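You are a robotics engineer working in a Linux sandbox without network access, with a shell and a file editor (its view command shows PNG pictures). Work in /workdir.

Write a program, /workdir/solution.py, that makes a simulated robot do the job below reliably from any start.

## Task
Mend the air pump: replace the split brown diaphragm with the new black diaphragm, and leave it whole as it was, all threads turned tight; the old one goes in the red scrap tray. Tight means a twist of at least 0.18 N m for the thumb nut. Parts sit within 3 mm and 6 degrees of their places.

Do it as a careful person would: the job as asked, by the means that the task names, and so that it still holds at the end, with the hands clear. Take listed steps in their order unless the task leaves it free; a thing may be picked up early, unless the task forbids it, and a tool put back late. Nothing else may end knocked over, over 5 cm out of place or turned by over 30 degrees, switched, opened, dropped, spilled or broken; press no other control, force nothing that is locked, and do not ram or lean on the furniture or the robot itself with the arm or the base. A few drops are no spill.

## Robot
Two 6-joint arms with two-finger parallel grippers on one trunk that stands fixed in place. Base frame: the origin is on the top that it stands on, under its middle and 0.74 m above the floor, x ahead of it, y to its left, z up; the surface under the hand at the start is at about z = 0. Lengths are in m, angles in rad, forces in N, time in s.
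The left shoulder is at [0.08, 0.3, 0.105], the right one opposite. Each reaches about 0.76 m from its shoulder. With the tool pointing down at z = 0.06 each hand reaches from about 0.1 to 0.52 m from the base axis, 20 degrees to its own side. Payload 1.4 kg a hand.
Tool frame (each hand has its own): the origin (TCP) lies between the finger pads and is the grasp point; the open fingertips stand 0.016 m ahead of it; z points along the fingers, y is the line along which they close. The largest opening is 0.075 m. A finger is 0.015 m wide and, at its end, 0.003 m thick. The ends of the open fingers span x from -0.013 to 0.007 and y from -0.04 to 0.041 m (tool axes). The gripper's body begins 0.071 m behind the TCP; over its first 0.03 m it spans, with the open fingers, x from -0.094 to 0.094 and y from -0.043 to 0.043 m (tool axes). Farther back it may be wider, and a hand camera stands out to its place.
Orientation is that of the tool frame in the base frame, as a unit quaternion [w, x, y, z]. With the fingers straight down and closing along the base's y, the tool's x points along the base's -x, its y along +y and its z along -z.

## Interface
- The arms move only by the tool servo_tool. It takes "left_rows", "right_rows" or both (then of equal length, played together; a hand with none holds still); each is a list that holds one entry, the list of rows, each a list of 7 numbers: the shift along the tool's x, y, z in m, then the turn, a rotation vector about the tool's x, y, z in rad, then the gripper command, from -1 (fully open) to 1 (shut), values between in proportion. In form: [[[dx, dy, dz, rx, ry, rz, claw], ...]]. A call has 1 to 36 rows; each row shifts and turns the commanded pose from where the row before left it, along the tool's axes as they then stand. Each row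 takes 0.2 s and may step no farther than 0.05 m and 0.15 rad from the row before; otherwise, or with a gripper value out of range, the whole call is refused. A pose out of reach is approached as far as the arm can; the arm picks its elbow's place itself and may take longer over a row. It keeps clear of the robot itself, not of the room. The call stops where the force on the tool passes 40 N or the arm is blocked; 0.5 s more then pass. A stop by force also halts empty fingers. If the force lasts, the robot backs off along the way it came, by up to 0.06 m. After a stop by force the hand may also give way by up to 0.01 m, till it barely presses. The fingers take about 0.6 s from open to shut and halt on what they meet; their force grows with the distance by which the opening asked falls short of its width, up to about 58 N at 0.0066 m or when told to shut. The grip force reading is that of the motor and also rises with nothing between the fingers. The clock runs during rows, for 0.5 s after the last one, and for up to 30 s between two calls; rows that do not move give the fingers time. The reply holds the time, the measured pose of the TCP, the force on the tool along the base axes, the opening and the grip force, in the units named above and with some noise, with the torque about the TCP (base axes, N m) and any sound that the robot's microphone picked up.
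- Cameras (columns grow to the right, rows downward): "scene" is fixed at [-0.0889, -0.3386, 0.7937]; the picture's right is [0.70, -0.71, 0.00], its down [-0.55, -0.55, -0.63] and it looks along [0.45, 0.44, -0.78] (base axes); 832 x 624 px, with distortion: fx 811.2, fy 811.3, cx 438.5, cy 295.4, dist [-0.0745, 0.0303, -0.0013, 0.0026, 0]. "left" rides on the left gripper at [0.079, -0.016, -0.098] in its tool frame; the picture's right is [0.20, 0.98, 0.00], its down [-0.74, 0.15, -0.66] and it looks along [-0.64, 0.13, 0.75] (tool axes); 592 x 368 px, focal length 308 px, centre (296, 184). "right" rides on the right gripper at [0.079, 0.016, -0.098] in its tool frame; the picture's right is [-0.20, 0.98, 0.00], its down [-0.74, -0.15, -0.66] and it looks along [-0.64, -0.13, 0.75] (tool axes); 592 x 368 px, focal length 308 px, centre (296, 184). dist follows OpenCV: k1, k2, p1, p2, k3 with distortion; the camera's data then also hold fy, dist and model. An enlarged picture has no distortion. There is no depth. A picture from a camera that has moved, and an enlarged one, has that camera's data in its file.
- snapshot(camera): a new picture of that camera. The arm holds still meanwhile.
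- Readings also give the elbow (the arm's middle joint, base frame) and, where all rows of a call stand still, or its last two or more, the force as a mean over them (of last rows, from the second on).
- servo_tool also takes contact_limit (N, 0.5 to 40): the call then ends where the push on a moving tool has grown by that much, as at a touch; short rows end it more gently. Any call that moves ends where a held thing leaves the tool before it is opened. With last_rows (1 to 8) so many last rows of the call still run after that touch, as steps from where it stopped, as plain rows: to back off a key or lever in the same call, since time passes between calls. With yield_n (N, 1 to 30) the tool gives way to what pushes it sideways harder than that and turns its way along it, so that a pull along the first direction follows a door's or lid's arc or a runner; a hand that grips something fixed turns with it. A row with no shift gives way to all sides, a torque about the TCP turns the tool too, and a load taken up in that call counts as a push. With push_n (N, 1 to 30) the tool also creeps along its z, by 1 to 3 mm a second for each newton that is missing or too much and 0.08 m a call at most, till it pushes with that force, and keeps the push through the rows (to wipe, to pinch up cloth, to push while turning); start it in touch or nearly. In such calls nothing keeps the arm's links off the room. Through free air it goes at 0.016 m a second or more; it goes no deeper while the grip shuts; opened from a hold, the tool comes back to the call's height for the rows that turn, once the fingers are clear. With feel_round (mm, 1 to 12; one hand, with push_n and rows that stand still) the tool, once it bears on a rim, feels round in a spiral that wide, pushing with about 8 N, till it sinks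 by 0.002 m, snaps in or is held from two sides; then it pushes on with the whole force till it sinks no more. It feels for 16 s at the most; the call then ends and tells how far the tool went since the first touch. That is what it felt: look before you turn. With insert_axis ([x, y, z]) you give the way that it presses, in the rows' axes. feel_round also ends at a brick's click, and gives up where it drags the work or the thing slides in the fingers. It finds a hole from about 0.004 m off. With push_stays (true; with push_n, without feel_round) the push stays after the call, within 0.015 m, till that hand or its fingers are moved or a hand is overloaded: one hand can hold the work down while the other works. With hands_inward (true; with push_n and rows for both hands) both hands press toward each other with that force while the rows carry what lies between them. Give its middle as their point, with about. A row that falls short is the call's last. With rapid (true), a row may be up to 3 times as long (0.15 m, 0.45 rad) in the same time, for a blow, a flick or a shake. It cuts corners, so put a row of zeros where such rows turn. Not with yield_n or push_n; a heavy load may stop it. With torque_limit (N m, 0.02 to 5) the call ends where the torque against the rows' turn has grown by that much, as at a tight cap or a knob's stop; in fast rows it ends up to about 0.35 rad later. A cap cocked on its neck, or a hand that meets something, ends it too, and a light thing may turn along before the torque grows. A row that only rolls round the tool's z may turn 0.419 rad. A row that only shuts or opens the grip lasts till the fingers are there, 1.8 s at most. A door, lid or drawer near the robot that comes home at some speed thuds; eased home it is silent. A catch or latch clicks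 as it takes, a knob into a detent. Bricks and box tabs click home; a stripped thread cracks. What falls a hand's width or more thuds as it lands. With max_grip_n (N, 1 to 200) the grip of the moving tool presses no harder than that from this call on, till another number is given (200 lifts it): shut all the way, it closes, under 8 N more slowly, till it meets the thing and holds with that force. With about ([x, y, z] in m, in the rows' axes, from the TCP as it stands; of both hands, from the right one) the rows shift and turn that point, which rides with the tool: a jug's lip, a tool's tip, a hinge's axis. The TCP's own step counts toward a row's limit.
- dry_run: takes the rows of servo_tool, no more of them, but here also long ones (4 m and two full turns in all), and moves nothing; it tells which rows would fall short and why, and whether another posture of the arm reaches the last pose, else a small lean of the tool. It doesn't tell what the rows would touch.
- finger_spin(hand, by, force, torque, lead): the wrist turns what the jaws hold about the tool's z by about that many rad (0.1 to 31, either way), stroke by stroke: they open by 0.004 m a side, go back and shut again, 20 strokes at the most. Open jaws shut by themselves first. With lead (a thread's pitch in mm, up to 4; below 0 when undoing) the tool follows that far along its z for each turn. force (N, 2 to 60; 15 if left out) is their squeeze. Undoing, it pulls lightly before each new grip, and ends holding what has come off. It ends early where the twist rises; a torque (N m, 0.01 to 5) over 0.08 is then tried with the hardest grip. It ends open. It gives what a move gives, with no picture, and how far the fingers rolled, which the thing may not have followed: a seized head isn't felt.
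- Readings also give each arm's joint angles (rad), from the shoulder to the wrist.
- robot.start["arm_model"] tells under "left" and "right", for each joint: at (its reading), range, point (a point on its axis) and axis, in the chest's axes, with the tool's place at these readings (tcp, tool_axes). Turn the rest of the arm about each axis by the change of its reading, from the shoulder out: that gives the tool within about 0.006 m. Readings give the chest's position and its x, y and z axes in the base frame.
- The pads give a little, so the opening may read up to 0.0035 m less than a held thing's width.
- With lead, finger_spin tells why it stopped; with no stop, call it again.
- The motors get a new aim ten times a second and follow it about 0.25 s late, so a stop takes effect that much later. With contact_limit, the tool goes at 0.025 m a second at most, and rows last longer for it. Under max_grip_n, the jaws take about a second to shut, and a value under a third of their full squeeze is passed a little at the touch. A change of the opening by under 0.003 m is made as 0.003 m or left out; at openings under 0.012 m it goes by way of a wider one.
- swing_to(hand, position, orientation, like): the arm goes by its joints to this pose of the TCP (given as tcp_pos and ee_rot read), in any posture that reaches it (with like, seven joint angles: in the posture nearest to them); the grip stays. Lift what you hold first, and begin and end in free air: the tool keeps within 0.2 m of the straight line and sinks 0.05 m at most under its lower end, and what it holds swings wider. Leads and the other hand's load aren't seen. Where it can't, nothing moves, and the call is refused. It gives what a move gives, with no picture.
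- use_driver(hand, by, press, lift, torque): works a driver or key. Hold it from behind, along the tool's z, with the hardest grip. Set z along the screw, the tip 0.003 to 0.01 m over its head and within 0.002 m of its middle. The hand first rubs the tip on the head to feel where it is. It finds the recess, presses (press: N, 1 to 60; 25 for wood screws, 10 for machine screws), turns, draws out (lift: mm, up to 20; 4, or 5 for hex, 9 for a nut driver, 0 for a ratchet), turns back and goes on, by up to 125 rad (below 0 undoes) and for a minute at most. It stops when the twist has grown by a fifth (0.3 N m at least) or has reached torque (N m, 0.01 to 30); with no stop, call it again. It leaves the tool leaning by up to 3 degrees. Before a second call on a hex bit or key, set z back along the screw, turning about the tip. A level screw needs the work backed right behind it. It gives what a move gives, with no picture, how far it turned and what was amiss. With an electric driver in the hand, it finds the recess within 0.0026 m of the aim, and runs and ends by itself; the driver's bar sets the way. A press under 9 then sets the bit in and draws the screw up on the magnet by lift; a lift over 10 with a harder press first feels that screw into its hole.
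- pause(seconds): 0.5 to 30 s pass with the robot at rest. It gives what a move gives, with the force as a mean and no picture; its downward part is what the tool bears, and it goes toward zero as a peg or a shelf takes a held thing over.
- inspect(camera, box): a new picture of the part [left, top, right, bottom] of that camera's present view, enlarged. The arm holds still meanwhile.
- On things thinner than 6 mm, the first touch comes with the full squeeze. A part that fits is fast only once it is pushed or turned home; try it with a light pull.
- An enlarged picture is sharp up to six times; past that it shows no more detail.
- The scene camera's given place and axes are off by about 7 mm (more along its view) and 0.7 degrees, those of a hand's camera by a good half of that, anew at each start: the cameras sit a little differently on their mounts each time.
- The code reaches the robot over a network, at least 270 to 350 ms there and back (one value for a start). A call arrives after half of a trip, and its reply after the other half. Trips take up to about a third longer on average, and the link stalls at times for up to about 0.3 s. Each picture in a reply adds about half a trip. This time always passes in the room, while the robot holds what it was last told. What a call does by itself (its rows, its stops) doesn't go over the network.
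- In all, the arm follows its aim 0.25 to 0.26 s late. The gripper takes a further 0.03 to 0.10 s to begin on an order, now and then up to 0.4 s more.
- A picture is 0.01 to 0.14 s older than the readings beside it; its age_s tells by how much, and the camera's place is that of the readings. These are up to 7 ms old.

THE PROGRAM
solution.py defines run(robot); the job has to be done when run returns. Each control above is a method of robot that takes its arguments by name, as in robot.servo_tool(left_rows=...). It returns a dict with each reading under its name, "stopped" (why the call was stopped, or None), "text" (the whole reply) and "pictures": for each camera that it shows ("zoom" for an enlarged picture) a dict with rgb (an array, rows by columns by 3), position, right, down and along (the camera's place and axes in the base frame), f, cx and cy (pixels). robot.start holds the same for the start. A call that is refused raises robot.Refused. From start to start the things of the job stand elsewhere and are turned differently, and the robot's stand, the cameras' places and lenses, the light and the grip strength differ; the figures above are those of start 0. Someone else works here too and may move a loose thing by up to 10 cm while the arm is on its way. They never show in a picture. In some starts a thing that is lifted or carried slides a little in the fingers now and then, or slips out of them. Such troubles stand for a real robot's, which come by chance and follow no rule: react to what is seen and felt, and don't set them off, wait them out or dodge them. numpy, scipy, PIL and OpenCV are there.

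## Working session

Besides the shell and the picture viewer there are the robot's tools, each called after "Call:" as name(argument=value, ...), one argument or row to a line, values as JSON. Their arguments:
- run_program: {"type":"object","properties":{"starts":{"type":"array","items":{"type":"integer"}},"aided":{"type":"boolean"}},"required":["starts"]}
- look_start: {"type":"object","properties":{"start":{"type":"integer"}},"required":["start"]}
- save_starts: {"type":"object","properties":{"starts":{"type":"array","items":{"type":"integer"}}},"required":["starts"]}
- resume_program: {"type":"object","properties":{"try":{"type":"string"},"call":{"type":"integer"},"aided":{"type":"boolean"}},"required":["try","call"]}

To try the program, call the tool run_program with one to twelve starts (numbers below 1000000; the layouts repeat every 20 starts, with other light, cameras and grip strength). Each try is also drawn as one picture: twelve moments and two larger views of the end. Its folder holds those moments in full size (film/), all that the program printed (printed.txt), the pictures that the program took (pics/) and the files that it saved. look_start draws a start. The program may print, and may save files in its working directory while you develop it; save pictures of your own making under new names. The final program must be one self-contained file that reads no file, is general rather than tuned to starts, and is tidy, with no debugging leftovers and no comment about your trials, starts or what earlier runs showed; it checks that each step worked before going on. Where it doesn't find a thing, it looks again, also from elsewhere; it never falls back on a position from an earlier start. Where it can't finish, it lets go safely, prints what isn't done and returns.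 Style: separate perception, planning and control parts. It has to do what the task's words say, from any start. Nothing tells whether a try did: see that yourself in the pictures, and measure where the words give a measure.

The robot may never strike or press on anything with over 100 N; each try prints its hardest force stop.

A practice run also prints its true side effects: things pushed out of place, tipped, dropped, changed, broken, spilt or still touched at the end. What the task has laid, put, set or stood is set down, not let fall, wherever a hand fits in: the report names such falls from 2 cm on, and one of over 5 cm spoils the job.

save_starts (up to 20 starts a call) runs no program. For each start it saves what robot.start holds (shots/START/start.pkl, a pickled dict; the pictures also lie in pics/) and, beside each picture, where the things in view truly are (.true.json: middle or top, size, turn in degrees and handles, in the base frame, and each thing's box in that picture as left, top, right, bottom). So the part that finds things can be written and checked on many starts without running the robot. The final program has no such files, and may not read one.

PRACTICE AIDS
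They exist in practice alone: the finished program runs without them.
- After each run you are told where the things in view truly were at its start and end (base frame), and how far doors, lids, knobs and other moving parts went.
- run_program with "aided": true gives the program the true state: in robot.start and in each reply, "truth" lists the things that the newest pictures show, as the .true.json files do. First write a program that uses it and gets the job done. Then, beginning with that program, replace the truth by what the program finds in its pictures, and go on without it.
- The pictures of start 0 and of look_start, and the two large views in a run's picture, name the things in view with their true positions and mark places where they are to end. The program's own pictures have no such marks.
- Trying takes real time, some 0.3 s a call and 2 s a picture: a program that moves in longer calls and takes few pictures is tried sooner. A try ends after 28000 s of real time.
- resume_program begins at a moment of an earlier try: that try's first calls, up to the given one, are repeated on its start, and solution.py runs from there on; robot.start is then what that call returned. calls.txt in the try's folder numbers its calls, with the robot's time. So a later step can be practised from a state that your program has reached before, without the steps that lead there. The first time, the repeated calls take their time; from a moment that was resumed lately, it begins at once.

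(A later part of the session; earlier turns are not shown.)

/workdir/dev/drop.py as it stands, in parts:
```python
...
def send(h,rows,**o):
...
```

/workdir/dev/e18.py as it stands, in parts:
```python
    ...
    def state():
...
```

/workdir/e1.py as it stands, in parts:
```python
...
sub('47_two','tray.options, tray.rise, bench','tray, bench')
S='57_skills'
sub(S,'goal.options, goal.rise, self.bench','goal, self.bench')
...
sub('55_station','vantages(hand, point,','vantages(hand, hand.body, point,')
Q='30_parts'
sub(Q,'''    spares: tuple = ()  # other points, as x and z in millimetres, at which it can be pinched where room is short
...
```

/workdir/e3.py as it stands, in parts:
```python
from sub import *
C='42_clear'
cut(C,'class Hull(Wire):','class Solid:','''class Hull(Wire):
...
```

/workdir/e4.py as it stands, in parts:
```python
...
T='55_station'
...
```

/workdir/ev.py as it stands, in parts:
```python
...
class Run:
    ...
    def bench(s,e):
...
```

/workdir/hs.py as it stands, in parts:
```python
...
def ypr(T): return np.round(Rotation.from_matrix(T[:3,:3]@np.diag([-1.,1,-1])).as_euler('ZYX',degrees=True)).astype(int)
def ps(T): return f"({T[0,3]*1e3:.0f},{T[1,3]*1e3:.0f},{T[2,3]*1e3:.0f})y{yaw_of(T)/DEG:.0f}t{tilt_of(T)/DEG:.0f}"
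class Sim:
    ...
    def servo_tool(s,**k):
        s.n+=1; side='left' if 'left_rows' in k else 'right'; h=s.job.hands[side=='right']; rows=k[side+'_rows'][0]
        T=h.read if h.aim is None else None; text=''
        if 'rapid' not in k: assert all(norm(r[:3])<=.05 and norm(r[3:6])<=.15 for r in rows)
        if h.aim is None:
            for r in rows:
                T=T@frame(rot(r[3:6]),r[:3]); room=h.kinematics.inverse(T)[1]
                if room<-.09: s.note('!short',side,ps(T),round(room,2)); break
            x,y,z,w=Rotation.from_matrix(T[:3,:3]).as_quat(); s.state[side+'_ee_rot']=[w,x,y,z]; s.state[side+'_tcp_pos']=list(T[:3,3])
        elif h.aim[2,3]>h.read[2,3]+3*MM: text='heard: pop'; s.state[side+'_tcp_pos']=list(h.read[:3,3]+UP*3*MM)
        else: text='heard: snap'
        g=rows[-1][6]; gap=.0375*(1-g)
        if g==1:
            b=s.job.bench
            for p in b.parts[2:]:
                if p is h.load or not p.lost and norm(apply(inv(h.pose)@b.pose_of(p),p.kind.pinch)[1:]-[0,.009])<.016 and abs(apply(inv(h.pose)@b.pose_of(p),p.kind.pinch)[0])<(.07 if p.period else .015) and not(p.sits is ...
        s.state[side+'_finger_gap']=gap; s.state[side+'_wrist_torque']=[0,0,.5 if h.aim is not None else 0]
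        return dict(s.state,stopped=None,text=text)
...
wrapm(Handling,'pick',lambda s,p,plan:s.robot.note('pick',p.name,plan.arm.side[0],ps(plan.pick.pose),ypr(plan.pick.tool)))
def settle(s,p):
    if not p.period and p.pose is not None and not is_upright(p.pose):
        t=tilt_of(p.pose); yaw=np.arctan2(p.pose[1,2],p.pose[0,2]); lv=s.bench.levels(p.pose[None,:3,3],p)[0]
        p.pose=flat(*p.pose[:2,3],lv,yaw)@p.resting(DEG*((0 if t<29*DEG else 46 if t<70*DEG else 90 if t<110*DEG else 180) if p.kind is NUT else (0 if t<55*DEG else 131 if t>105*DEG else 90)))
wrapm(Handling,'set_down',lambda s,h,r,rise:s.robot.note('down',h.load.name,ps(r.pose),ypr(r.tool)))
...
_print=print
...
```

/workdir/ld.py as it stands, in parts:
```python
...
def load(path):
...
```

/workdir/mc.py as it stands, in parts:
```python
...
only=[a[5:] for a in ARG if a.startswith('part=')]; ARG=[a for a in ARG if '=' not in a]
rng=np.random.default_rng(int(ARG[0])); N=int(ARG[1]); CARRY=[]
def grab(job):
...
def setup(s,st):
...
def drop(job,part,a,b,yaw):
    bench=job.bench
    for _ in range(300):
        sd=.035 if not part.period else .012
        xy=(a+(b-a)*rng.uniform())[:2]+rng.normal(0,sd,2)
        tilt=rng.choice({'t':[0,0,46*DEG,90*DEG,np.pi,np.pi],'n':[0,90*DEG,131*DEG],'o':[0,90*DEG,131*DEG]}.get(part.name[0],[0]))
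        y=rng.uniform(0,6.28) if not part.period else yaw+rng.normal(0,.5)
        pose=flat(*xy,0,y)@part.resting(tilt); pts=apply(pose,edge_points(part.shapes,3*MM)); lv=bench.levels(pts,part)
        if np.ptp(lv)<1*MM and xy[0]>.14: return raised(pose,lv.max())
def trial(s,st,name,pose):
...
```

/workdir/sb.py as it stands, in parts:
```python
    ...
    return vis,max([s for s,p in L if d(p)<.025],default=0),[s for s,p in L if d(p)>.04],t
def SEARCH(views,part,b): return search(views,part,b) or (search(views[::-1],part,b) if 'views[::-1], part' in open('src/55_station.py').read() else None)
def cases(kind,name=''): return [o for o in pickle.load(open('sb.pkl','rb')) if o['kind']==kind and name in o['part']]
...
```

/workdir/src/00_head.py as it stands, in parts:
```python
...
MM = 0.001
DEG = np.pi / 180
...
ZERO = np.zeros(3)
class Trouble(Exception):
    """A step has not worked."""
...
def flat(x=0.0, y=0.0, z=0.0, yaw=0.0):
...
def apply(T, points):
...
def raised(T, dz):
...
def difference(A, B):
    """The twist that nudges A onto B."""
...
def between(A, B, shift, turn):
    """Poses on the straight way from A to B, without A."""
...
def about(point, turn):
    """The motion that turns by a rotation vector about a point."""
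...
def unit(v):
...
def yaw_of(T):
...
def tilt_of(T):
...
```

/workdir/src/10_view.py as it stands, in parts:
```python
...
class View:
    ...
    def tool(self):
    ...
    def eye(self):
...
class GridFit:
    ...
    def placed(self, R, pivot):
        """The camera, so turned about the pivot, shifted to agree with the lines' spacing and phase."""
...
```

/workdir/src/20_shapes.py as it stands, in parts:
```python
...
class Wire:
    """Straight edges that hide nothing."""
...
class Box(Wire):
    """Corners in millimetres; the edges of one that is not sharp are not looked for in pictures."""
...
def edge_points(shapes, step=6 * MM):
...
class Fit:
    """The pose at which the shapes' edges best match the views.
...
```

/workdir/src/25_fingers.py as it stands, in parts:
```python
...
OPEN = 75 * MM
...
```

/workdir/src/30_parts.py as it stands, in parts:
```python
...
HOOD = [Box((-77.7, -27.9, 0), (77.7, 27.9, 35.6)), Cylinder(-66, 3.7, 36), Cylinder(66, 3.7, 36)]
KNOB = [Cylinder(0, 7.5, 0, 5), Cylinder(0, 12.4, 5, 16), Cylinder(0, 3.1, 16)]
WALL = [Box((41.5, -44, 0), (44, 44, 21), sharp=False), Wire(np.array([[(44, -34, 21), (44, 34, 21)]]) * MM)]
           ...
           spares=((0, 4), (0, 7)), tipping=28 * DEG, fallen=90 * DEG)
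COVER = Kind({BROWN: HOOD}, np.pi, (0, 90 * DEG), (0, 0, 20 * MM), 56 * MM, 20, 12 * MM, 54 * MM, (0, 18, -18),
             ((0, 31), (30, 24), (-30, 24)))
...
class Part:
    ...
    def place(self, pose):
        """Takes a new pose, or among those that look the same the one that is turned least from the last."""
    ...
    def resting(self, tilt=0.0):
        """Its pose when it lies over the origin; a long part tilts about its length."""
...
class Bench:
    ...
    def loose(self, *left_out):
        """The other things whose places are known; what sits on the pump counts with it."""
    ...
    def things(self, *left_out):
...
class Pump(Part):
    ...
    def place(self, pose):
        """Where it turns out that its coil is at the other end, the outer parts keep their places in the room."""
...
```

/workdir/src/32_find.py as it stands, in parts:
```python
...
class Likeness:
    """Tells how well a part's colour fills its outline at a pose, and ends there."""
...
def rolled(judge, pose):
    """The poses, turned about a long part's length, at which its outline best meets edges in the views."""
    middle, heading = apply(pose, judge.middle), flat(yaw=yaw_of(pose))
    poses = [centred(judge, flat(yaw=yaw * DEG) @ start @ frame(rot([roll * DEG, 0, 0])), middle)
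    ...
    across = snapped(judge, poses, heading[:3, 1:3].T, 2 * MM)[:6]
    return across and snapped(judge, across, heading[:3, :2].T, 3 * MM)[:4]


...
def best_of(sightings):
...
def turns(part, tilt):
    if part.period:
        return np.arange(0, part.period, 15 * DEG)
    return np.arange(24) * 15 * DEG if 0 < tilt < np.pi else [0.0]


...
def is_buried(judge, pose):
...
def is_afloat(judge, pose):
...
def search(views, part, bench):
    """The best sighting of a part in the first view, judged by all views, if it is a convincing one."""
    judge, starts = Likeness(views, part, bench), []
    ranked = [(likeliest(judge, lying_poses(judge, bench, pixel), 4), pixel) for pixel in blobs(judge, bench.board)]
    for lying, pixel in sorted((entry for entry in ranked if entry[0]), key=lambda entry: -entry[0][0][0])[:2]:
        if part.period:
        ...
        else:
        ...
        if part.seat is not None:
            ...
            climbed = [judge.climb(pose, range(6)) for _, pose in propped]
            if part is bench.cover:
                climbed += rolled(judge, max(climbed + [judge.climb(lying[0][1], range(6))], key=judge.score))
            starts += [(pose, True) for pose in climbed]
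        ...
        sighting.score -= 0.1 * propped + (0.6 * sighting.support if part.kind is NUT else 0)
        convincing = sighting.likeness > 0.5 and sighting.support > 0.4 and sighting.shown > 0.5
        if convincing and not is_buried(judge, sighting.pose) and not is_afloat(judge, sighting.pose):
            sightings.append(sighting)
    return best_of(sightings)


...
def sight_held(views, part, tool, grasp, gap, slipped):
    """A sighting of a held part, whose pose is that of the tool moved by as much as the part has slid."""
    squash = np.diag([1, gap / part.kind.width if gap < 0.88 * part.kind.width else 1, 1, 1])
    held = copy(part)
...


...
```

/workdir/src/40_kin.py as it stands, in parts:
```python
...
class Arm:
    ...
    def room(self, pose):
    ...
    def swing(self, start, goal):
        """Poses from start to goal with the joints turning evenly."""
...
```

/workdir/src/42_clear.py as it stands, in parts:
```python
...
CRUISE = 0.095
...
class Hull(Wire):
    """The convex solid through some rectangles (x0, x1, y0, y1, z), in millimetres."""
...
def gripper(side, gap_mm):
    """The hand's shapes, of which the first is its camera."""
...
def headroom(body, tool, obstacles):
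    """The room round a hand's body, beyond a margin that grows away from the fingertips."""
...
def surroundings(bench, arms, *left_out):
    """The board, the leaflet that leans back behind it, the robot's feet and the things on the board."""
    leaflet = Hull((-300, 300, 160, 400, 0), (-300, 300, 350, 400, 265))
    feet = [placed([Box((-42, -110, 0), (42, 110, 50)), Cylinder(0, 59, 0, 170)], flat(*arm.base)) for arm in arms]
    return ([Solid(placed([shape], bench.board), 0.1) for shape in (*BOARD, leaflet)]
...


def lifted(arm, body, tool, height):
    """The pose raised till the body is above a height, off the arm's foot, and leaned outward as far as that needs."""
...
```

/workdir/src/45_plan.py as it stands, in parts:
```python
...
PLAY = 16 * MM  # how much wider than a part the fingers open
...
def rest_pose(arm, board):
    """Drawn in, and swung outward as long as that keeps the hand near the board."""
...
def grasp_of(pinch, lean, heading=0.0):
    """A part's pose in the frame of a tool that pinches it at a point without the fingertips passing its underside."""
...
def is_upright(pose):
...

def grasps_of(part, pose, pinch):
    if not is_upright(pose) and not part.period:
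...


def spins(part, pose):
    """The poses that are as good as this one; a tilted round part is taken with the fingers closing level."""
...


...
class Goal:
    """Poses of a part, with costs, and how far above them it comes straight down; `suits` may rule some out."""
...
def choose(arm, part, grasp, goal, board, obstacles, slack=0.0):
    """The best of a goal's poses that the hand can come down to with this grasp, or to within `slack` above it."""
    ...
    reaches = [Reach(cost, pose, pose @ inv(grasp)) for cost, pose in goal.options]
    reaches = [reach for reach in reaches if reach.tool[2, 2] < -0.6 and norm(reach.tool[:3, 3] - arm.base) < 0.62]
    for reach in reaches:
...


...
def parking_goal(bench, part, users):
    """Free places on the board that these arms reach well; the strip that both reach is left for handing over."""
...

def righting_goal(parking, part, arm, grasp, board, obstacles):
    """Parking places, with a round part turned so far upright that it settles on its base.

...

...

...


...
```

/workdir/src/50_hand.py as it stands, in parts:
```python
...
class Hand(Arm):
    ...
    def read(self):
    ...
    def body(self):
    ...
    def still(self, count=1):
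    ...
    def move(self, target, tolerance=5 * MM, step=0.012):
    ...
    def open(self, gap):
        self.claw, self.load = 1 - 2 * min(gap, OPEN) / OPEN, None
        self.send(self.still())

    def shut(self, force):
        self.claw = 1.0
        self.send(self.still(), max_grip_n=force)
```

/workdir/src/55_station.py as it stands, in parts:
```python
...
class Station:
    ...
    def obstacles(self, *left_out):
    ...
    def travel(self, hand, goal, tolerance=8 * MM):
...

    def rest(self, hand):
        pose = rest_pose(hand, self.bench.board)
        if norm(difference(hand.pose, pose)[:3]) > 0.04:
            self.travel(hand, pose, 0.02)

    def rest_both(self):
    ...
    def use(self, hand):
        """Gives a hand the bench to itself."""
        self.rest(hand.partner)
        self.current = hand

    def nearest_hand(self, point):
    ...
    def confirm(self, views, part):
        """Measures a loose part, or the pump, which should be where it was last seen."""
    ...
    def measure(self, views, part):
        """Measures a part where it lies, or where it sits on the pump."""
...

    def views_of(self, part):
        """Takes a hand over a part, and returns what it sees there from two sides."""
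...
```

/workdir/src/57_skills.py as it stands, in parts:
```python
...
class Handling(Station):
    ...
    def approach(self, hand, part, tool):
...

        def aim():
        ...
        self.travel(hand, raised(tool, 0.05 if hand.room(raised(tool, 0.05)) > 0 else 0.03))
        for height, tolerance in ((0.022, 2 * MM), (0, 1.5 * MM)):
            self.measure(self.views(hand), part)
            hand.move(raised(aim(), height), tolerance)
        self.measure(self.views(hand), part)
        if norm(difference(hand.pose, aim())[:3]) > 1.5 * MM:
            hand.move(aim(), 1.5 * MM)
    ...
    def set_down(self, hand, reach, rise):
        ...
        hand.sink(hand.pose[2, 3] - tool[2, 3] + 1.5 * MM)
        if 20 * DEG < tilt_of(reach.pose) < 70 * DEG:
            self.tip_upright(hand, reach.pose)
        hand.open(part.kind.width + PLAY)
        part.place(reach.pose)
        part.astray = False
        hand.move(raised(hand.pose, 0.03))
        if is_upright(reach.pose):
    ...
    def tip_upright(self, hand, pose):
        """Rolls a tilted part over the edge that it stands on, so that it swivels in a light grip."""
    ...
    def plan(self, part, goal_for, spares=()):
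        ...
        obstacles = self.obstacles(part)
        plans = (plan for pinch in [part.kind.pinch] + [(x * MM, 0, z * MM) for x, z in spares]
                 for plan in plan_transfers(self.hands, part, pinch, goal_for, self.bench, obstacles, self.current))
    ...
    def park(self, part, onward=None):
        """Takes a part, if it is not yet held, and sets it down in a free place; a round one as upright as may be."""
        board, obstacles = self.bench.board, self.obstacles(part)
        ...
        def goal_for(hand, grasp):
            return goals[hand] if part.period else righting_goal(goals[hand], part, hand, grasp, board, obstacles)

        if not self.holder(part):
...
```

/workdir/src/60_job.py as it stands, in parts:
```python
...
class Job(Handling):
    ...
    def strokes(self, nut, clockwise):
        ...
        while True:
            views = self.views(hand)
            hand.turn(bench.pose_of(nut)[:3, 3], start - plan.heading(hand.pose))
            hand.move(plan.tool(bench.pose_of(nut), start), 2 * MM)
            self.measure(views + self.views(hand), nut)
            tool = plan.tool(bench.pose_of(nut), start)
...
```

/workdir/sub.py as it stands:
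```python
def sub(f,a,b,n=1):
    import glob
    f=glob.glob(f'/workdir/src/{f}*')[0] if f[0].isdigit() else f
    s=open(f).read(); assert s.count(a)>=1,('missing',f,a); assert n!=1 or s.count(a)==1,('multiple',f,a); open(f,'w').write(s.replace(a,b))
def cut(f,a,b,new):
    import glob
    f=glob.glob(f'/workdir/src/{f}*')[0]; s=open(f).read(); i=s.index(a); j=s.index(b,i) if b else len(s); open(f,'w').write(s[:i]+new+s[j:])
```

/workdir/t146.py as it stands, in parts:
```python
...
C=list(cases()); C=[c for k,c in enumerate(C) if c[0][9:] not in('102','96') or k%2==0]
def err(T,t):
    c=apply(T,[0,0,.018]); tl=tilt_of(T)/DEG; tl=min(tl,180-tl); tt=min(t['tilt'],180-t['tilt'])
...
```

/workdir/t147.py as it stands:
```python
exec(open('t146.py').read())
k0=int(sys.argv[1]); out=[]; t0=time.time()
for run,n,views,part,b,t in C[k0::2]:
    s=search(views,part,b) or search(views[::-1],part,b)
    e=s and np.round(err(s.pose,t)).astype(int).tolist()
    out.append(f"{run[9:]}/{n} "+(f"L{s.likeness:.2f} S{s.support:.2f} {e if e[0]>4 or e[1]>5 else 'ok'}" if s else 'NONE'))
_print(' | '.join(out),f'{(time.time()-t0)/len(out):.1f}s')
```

```bash
cd /workdir && python3 - <<'E'
from sub import *
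# perception
sub('30_parts',"""KNOB = [""","""MARKS = [Box((-77.7, -27.9, 0), (77.7, 27.9, 35.6), sharp=False), Wire(Box((-75, -25, 0), (75, 25, 1)).segments[:2]),
         *HOOD[1:]]
KNOB = [""")
sub('30_parts',"""MARKS = [Box((-77.7, -27.9, 0), (77.7, 27.9, 35.6), sharp=False), Wire(Box((-75, -25, 0), (75, 25, 1)).segments[:2]),
         *HOOD[1:]]
""","""HOLLOW = [Box((-74.7, -24.9, 0), (74.7, 24.9, 30))]
""")
sub('30_parts',"(0, 90 * DEG), (0, 0, 20 * MM)","(0, 90 * DEG), (0, 0, 18 * MM)")
sub('32_find',"""heading[:3, :2].T, 3 * MM)[:4]
""","""heading[:3, :2].T * [[1.3], [0.5]], 3 * MM)[:4]


def right_way_up(judge, pose):
    \"\"\"Of the two poses at which the cover fills an outline, the one at which its holes and its rim show best.\"\"\"
    def evidence(pose):
        fit = Fit([view], marks, pose, [0.2 * MM] * 3 + [0.002] * 3, judge.others, reaches=(1,))
        return fit.found - 0.4 * fit.count

    marks = placed(HOOD[:1], np.eye(4), sharp=False) + HOOD[1:] + HOLLOW
    view = max(judge.views, key=lambda view: abs(unit(view.eye - apply(pose, judge.middle)) @ pose[:3, 2]))
    return max(pose, pose @ about(judge.middle, np.array([np.pi, 0, 0])), key=evidence)
""")
sub('32_find',"""        convincing = sighting.likeness > 0.5 and sighting.support > 0.4 and sighting.shown > 0.5
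        if convincing and not is_buried(judge, sighting.pose) and not is_afloat(judge, sighting.pose):
            sightings.append(sighting)
    return best_of(sightings)
""","""        convincing = min(sighting.likeness, sighting.shown) > 0.5 and sighting.support > (0.57 if boxy else 0.4)
        if convincing and not is_buried(judge, sighting.pose) and not is_afloat(judge, sighting.pose):
            sighting.pose = right_way_up(judge, sighting.pose) if boxy else sighting.pose
            sightings.append(sighting)
    return best_of(sightings)
""")
sub('32_find',"judge, starts = Likeness(views, part, bench), []\n","judge, starts, boxy = Likeness(views, part, bench), [], part is bench.cover\n")
sub('32_find',"            if part is bench.cover:\n                climbed","            if boxy:\n                climbed")
sub('32_find',"gap / part.kind.width if gap < 0.88 * part.kind.width else 1","gap / part.kind.width if gap < 0.88 * part.kind.width and not part.period else 1")
# planning
sub('42_clear',"""    leaflet = Hull((-300, 300, 160, 400, 0), (-300, 300, 350, 400, 265))
""","""    lying = [apply(inv(bench.board) @ part.pose, edge_points(part.shapes)) for part in bench.loose(bench.pump)]
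    foot = np.clip(max((points @ [0, 1, -0.72]).max() for points in lying + [ZERO]) / MM, 160, 190)
    leaflet = Hull((-300, 300, foot, 400, 0), (-300, 300, foot + 190, 400, 265))
""")
sub('42_clear','''"""The board, the leaflet that leans back behind it, the robot's feet and the things on the board."""''',
'''"""The board, the leaflet that leans back behind it and all that lies there, the robot's feet and the things."""''')
cut('45_plan',"def grasps_of(","def spins(",'''def roll_of(up):
    """How far a long part is rolled about its length, to the nearest right angle, if this way in it points up."""
    return np.round(np.arctan2(up[1], up[2]) / (90 * DEG)) * 90 * DEG


def grasps_of(part, pose, pinch):
    if not is_upright(pose) and not part.period:
        leans = tilt_of(pose) + np.array([-50, -43, -35, -30, -20, -8, 0, 12, 25, 30, 35, 41, 48]) * DEG
        return [flat(yaw=roll * DEG) @ grasp_of(pinch, sign * lean) for sign in (1, -1) for lean in leans
                for roll in ((0, -25, 25) if lean > 155 * DEG else (0,))]
    leans, lying = (0, 6, -6, 12, -12, 19, -19, 27, -27) + (-34, 36, 45) * (pinch != part.kind.pinch), np.eye(4)
    if roll := roll_of(pose[2]):
        lying = part.resting(roll)
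        pinch = apply(lying, part.kind.pinch) * [0, 1, 2] + [pinch[0], 0, -6 * MM]
    return [grasp_of(pinch, lean * DEG, heading) @ lying for lean in leans
            for heading in ((0, np.pi) if part.period else (0,))]


''')
sub('45_plan',"reach.tool[2, 2] < -0.6 and","reach.tool[2, 2] < -0.2 and")
sub('45_plan','''def righting_goal(''','''def rolling_goal(parking, part, grasp):
    """Parking places; a long part that is held from its side or underside is rolled till it tips onto its next face."""
    roll = roll_of(-grasp[2])
    tilt = np.interp(abs(roll) / DEG, (0, 90, 180), (0, 38, 105)) * DEG * np.sign(roll)
    pose = raised(part.resting(tilt), 2 * MM * abs(roll))
    return replace(parking, options=[(cost, spot @ pose) for cost, spot in parking.options])


def righting_goal(''')
# control
sub('57_skills',"""            return goals[hand] if part.period else righting_goal(goals[hand], part, hand, grasp, board, obstacles)
""","""            if part.period:
                return rolling_goal(goals[hand], part, grasp)
            return righting_goal(goals[hand], part, hand, grasp, board, obstacles)
""")
sub('57_skills',"in a free place; a round one as upright as may be.","in a free place, as upright as may be.")
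sub('57_skills',"""        if 20 * DEG < tilt_of(reach.pose) < 70 * DEG:
            self.tip_upright(hand, reach.pose)
        hand.open(part.kind.width + PLAY)
        part.place(reach.pose)
        part.astray = False
""","""        if 20 * DEG < tilt_of(reach.pose) < 70 * DEG and not part.period:
            self.tip_upright(hand, reach.pose)
        hand.open(part.kind.width + PLAY)
        part.place(reach.pose)
        part.astray = False
        if part.period and not is_upright(reach.pose):
            hand.move(hand.pose @ flat(z=-0.04), 0.01, 6 * MM)
""")
sub('57_skills',"""        for height, tolerance in ((0.022, 2 * MM), (0, 1.5 * MM)):
            self.measure(self.views(hand), part)
            hand.move(raised(aim(), height), tolerance)
        self.measure(self.views(hand), part)
""","""        for height, tolerance in ((0.022, 2 * MM), (0, 1.5 * MM)):
            self.glance(hand, part)
            hand.move(raised(aim(), height), tolerance)
        self.glance(hand, part)
""")
sub('55_station','''    def views_of(self, part):''','''    def glance(self, hand, part):
        """Measures a part from where the hand is, unless it lies mostly hidden from there."""
        views = self.views(hand)
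        if part.sits is not None or Likeness(views, part, self.bench)(part.pose)[1].max() > 0.35:
            self.measure(views, part)

    def views_of(self, part):''')
sub('60_job',"""            views = self.views(hand)
            if Likeness(views, pump)(pump.pose)[1].max() > 0.4:
                self.confirm(views, pump)
""","""            self.glance(hand, pump)
""")
sub('55_station',"""    def rest(self, hand):
        pose = rest_pose(hand, self.bench.board)
        if norm(difference(hand.pose, pose)[:3]) > 0.04:
            self.travel(hand, pose, 0.02)
""","""    def is_resting(self, hand):
        return norm(difference(hand.pose, rest_pose(hand, self.bench.board))[:3]) < 0.04

    def rest(self, hand):
        if not self.is_resting(hand):
            self.travel(hand, rest_pose(hand, self.bench.board), 0.02)
""")
sub('55_station',"""        self.rest(hand.partner)
        self.current = hand
""","""        if hand is self.current and not self.is_resting(hand.partner):
            self.rest(hand)
        self.rest(hand.partner)
        self.current = hand
""")
sub('50_hand',"""        self.send(self.still())

    def shut""","""        self.send(self.still())
        if self.gap > gap + 6 * MM:
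            self.open(OPEN)
            raise Trouble(f"something is between the fingers of the {self.side} hand")

    def shut""")
sub('57_skills',"[part.kind.pinch] + [(x * MM","[part.kind.pinch] + [(x * MM")
E
grep -n "^OPEN\|^FINGERTIP" src/*.py; python3 lint.py; awk 'length>120{print FILENAME": "FNR}' src/*.py; python3 t148.py >/dev/null 2>&1; sed -i 's/def err(T,t):/def err(T,t):\n    global FL; FL="" if (T[0,2]<0 if t["tilt"]==90 else abs(tilt_of(T)\/DEG-t["tilt"])<30) else "FLIPPED"/' t146.py; sed -i "s/else 'ok'}\"/else 'ok'}{FL}\"/" t147.py; (python3 t147.py 0 & python3 t147.py 1; wait) | sed 's/L0.[0-9]* //g'
```

```text
src/25_fingers.py:12:FINGERTIP = 16 * MM
src/25_fingers.py:13:OPEN = 75 * MM
unused globals []
unused attrs []
unknown attrs []
lines 2676 over 120: 0
73/419 S0.80 ok | 73/433 S0.79 ok | 102/413 S0.81 ok | 102/471 S0.76 okFLIPPED | 102/541 S0.76 ok | 102/607 S0.84 ok | 102/659 S0.82 ok | 102/725 S0.87 ok | 96/561 S0.88 ok | 96/651 S0.77 ok | 96/755 S0.64 [4, 7, 0] | 96/779 S0.88 ok | 96/843 S0.63 [11, 18, 0] | 94/330 S0.87 ok | 94/571 S0.78 ok | 94/587 S0.80 ok | 94/603 S0.79 ok | 94/621 S0.63 ok | 92/483 S0.91 ok | 100/571 S0.78 ok 5.0s
73/425 S0.77 ok | 102/381 S0.58 [35, 61, 0] | 102/443 S0.72 ok | 102/508 S0.88 ok | 102/578 S0.79 ok | 102/645 S0.75 ok | 102/678 S0.91 ok | 96/310 S0.64 [3, 11, 0] | 96/599 S0.91 ok | 96/703 S0.64 okFLIPPED | 96/767 S0.90 ok | 96/831 S0.67 [4, 7, 0] | 96/894 S0.91 okFLIPPED | 94/562 S0.86 ok | 94/579 S0.77 ok | 94/595 S0.78 ok | 94/612 S0.76 ok | 94/629 S0.83 ok | 107/335 S0.87 ok 6.1s
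```

```bash
cd /workdir; grep -n "if p is h.load or" -A1 hs.py | cut -c200-520; python3 - <<'E'
from sub import *
sub('hs.py',"        s.state[side+'_finger_gap']=gap","""            if not b.cover.lost and b.cover.sits is None and (h.load is b.cover or norm(apply(inv(h.pose)@b.cover.pose,COVER.pinch)[1:]-[0,.02])<.025 and abs(apply(inv(h.pose)@b.cover.pose,COVER.pinch)[0])<.07) and gap==0: gap=.036
        s.state[side+'_finger_gap']=gap""")
sub('hs.py',"def settle(s,p):\n","""def settle(s,p):
    if p.kind is COVER and p.pose is not None and 30*DEG<tilt_of(p.pose)<110*DEG and abs(tilt_of(p.pose)-np.pi/2)>.1:
        c=apply(p.pose,COVER.pinch); r=roll_of(p.pose[2]); p.pose=flat(*c[:2],.009,yaw_of(p.pose))@p.resting(r); p.pose=flat(*(c-apply(p.pose,COVER.pinch))[:2])@p.pose
""")
sub('mc.py',"'o':[0,90*DEG,131*DEG]}","'o':[0,90*DEG,131*DEG],'c':[0,90*DEG,-90*DEG,np.pi]}")
sub('mc.py',"sd=.035 if not part.period else .012","sd=.035 if not part.period else .03")
sub('mc.py',"if np.ptp(lv)<1*MM and xy[0]>.14:","if np.ptp(lv)<1*MM and xy[0]>.14 and apply(inv(bench.board),pts)[:,1].max()<.18:")
E
(timeout 550 python3 mc.py 11 2 0 2 4 6 8 10 12 14 part=cover > /tmp/m1.txt 2>&1 & timeout 550 python3 mc.py 12 2 1 3 5 7 9 11 13 17 part=cover > /tmp/m2.txt 2>&1; wait); cat /tmp/m1.txt /tmp/m2.txt | cut -c1-200
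```

```text
 .015) and not(p.sits is not None and b.pump.closed and p in(b.lever,b.old,b.new)): gap=p.kind.width

2 cover (263,52,45)y-71t180 gap 6 0: the cover seems to lie where no hand can move it
2 cover (252,103,45)y-71t180 gap 12 0: the cover seems to lie where no hand can move it
4 cover (355,124,45)y97t180 gap 2 0: the cover seems to lie where no hand can move it
6 ok 39s picks 8 
6 cover (458,170,45)y-107t180 gap 26 0: the cover seems to lie where no hand can move it
10 ok 39s picks 7 
10 cover (405,68,45)y-57t180 gap 27 0: the cover seems to lie where no hand can move it
12 ok 30s picks 7 
12 cover (428,-160,45)y-70t180 gap 50 0: the cover seems to lie where no hand can move it
14 ok 35s picks 7 
14 cover (381,73,37)y-116t90 gap 45 0: there is no clear way for the left hand
14 cover (395,154,37)y-100t90 gap 57 0: there is no clear way for the left hand
{'cover0': '0/6', 'cover180': '6/6', 'cover90': '2/18'}
3 cover (359,316,45)y-52t180 gap 27 0: the cover seems to lie where no hand can move it
3 cover (307,300,45)y19t180 gap 21 0: the cover seems to lie where no hand can move it
5 ok 42s picks 8 
7 cover (401,236,45)y-169t180 gap 9 0: the cover seems to lie where no hand can move it
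11 cover (381,-50,45)y-54t180 gap 46 0: the cover seems to lie where no hand can move it
13 ok 51s picks 9 
13 cover (364,205,45)y-100t180 gap 5 0: the cover seems to lie where no hand can move it
17 ok 34s picks 7 
{'cover0': '0/4', 'cover180': '5/5', 'cover90': '0/19'}
```

```bash
cd /workdir && cat > t151.py <<'E'
import sys; sys.argv=['mc.py','1','1']
exec(open('/workdir/mc.py').read())
s,st,name,pose=pickle.load(open('mc/fails12.pkl','rb'))[3]
sim,job=setup(s,st); part=job.bench.cover; part.pose,part.sits=pose,None; b=job.bench; obs=job.obstacles(part)
for arm in job.hands:
  park=parking_goal(b,part,[arm]); body=gripper(arm.side,72)
  for grasp in grasps_of(part,pose,COVER.pinch)[:6]:
    g=rolling_goal(park,part,grasp); T=[p@inv(grasp) for _,p in g.options]
    pick=choose(arm,part,grasp,Goal([(0,pose)],.03),b.board,obs)
    ok=[t for t in T if min(arm.room(t),arm.room(raised(t,.025)))>0]
    _print(arm.side,bool(pick),len(T),len(ok),round(T[0][2,2],2),round(apply(T[0],body.points)[:,2].min()*1e3,1),max([headroom(body,t,obs)*1e3 for t in ok],default=None))
s,st,name,pose=pickle.load(open('mc/fails11.pkl','rb'))[-1]
V=True; _print(trial(s,st,name,pose))
E
python3 t151.py
```

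```text
left False 218 80 -0.26 10.4 -3.8502421535353593
left False 218 71 -0.26 10.4 -4.296229476786948
left False 218 81 -0.26 10.3 -3.8844441249866555
left False 218 73 -0.26 10.3 -3.8844441249866555
left False 218 75 -0.26 8.1 -5.357413635787506
left False 218 73 -0.26 8.1 -5.418197193256261
right True 216 69 -0.26 10.4 -4.296229476786941
right True 216 80 -0.26 10.4 -5.305083662714716
right True 216 71 -0.26 10.3 -3.8844441249866555
right True 216 82 -0.26 10.3 -3.8844441249866555
right True 216 72 -0.26 8.1 -7.182425452771318
right True 216 74 -0.26 8.1 -7.182425452771325
2 pick cover l (395,154,37)y-100t90 [-100   -6    0]Traceback (most recent call last):
  File "/workdir/t151.py", line 13, in <module>
    V=True; _print(trial(s,st,name,pose))
                   ~~~~~^^^^^^^^^^^^^^^^
  File "<string>", line 37, in trial
  File "<string>", line 2244, in park
  File "<string>", line 77, in g
  File "<string>", line 11, in rec
NameError: name 'REC' is not defined. Did you mean: 'RED'?
```

```bash
cd /workdir && sed -i 's/raised(part.resting(tilt), 2 \* MM \* abs(roll))/raised(part.resting(tilt), 12 * MM * abs(roll) \/ np.pi)/' src/45_plan.py && sed -i 's/^CARRY=\[\]//; s/CARRY=\[\]$/CARRY=[]; REC=False/' mc.py && cat > t151.py <<'E'
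import sys; sys.argv=['mc.py','1','1']
exec(open('/workdir/mc.py').read())
_route=route
def route(arm,body,start,goal,obs):
    r=_route(arm,body,start,goal,obs)
    if r is None:
        _print('noroute',ps(start),ypr(start),ps(goal),ypr(goal),headroom(body,start,obs),headroom(body,goal,obs),arm.room(goal))
        for height in CRUISE+np.arange(5)*.02:
            a,b=(lifted(arm,body,p,height) for p in (start,goal))
            if a is None or b is None: _print('none',a is None,b is None); continue
            legs=between(start,a,.02,.12),arm.swing(a,b),between(b,goal,.02,.12)
            _print(ps(a),ypr(a),ps(b),ypr(b),[round(min(headroom(body,p,obs) for p in leg)*1e3,1) for leg in legs])
    return r
V=True
for f in pickle.load(open('mc/fails11.pkl','rb'))[-2:]+pickle.load(open('mc/fails12.pkl','rb'))[:4]: _print('->',trial(*f))
E
python3 t151.py
```

```text
2 pick cover l (381,73,37)y-116t90 [-116   -6    0]
12 down cover (249,339,32)y1t38 [-4 -4 52]
noroute (262,384,157)y176t128 [-4 -4 52] (248,326,90)y176t128 [-4 -4 52] 0.03 0.03 0.13614512608406235
none False True
none False True
none False True
none False True
none True True
-> 0: there is no clear way for the left hand
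2 pick cover l (395,154,37)y-100t90 [-100   -6    0]
12 down cover (249,339,32)y1t38 [-4 -4 52]
noroute (262,384,157)y176t128 [-4 -4 52] (248,326,90)y176t128 [-4 -4 52] 0.03 0.03 0.13614931459834753
none False True
none False True
none False True
none False True
none True True
-> 0: there is no clear way for the left hand
2 pick cover l (359,316,45)y-52t180 [-52   0   0]
-> 0: the left hand has no place for the cover
2 pick cover l (307,300,45)y19t180 [19  0  0]
12 down cover (292,310,57)y30t105 [ 30   0 -75]
noroute (345,318,165)y-150t105 [ 30   0 -75] (291,313,83)y-150t105 [ 30   0 -75] 0.03 0.020508529432681076 0.16345150158578833
none False True
none False True
none False True
none True True
none True True
-> 0: there is no clear way for the left hand
2 pick cover l (401,236,45)y-169t180 [11  0  0]
12 down cover (457,233,57)y-91t105 [ 89   0 -75]
28 pick cover l (457,233,37)y-91t90 [89 -6  0]
38 down cover (403,263,32)y179t38 [  4  -4 -52]
-> None
2 pick cover r (381,-50,45)y-54t180 [126   0   0]
12 down cover (395,5,57)y-89t105 [ 91   0 -75]
27 pick cover l (395,5,37)y-89t90 [-89 -19   0]
39 down cover (394,65,32)y-119t38 [-134  -12   54]
-> None
```

```bash
cd /workdir && python3 - <<'E'
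from sub import *
cut('45_plan',"def rolling_goal(","def righting_goal(",'''def rolling_goal(parking, part, arm, grasp):
    """Parking places; a long part that is held from its side or underside is rolled till it tips onto its next face."""
    def can_be_left(pose):
        return lifted(arm, gripper(arm.side, int(OPEN / MM)), pose @ inv(grasp), CRUISE + 0.03) is not None

    tilts = {0: [0], 90: [38], -90: [-38]}.get(roll_of(-grasp[2]), [105, -105])
    poses = [raised(part.resting(tilt * DEG), abs(tilt) * 0.12 * MM) for tilt in tilts]
    options = [(cost, spot @ pose) for cost, spot in parking.options for pose in poses]
    return Goal(options, suits=can_be_left) if any(tilts) else parking


''')
sub('45_plan','''    """How far a long part is rolled about its length, to the nearest right angle, if this way in it points up."""
    return np.round(np.arctan2(up[1], up[2]) / (90 * DEG)) * 90 * DEG
''','''    """The degrees, in right angles, by which a long part is rolled about its length if this way in it points up."""
    return 90 * round(np.arctan2(up[1], up[2]) / (90 * DEG))
''')
sub('45_plan',"lying = part.resting(roll)","lying = part.resting(roll * DEG)")
sub('57_skills',"rolling_goal(goals[hand], part, grasp)","rolling_goal(goals[hand], part, hand, grasp)")
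sub('hs.py',"p.resting(r)","p.resting(r*DEG)")
E
(timeout 570 python3 mc.py 11 2 0 2 4 6 8 10 12 14 part=cover > /tmp/m1.txt 2>&1 & timeout 570 python3 mc.py 12 2 1 3 5 7 9 11 13 17 part=cover > /tmp/m2.txt 2>&1; wait); cat /tmp/m1.txt /tmp/m2.txt | cut -c1-200
```

```text
2 cover (263,52,45)y-71t180 gap 6 0: there is no clear way for the left hand
2 cover (252,103,45)y-71t180 gap 12 0: there is no clear way for the left hand
4 cover (355,124,45)y97t180 gap 2 0: there is no clear way for the left hand
14 cover (381,73,37)y-116t90 gap 45 0: there is no clear way for the left hand
14 cover (395,154,37)y-100t90 gap 57 0: there is no clear way for the left hand
{'cover0': '0/6', 'cover180': '3/6', 'cover90': '2/18'}
3 cover (359,316,45)y-52t180 gap 27 0: there is no clear way for the left hand
3 cover (307,300,45)y19t180 gap 21 0: there is no clear way for the left hand
{'cover0': '0/4', 'cover180': '2/5', 'cover90': '0/19'}
```

```bash
cd /workdir && ls && wc -l src/*
```

```text
all.sh
build.sh
cb.py
ck
cv_b.py
dev
e.py
e1.py
e2.py
e3.py
e4.py
eng.py
ev.py
exp.py
hs.py
kin.py
ld.py
lg.py
lib0.py
lib1.py
lint.py
mc
mc.py
mg.py
mont.py
mv.py
nuty.py
off.py
pics
pr.sh
rect.py
res.sh
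runs
sb.pkl
sb.py
sb_leads.pkl
sb_search.pkl
shots
solution.py
src
st.sh
start0
sub.py
summ.py
sv.py
t1.py
t10.py
t11.py
t110.py
t111.py
t12.py
t120.py
t121.py
t122.py
t123.py
t13.py
t130.py
t131.py
t14.py
t140.py
t141.py
t142.py
t143.py
t144.py
t145.py
t146.py
t147.py
t148.py
t149.py
t15.py
t150.py
t151.py
t16.py
t17.py
t18.py
t19.py
t2.py
t20.py
t21.py
t22.py
t23.py
t24.py
t25.py
t26.py
t27.py
t28.py
t29.py
t3.py
t30.py
t31.py
t32.py
t33.py
t34.py
t35.py
t36.py
t37.py
t4.py
t40.py
t41.py
t42.py
t43.py
t5.py
t50.py
t51.py
t52.py
t6.py
t60.py
t61.py
t62.py
t63.py
t64.py
t65.py
t66.py
t67.py
t68.py
t69.py
t7.py
t70.py
t8.py
t9.py
tot.py
tot2.py
tr.sh
tw.py
tws.sh
v
vis0.py
vis1.py
   124 src/00_head.py
   233 src/10_view.py
   168 src/20_shapes.py
    38 src/22_board.py
    43 src/25_fingers.py
   181 src/30_parts.py
   329 src/32_find.py
   146 src/40_kin.py
   104 src/42_clear.py
   255 src/45_plan.py
   112 src/47_two.py
   190 src/50_hand.py
   163 src/55_station.py
   251 src/57_skills.py
   342 src/60_job.py
  2679 total
```

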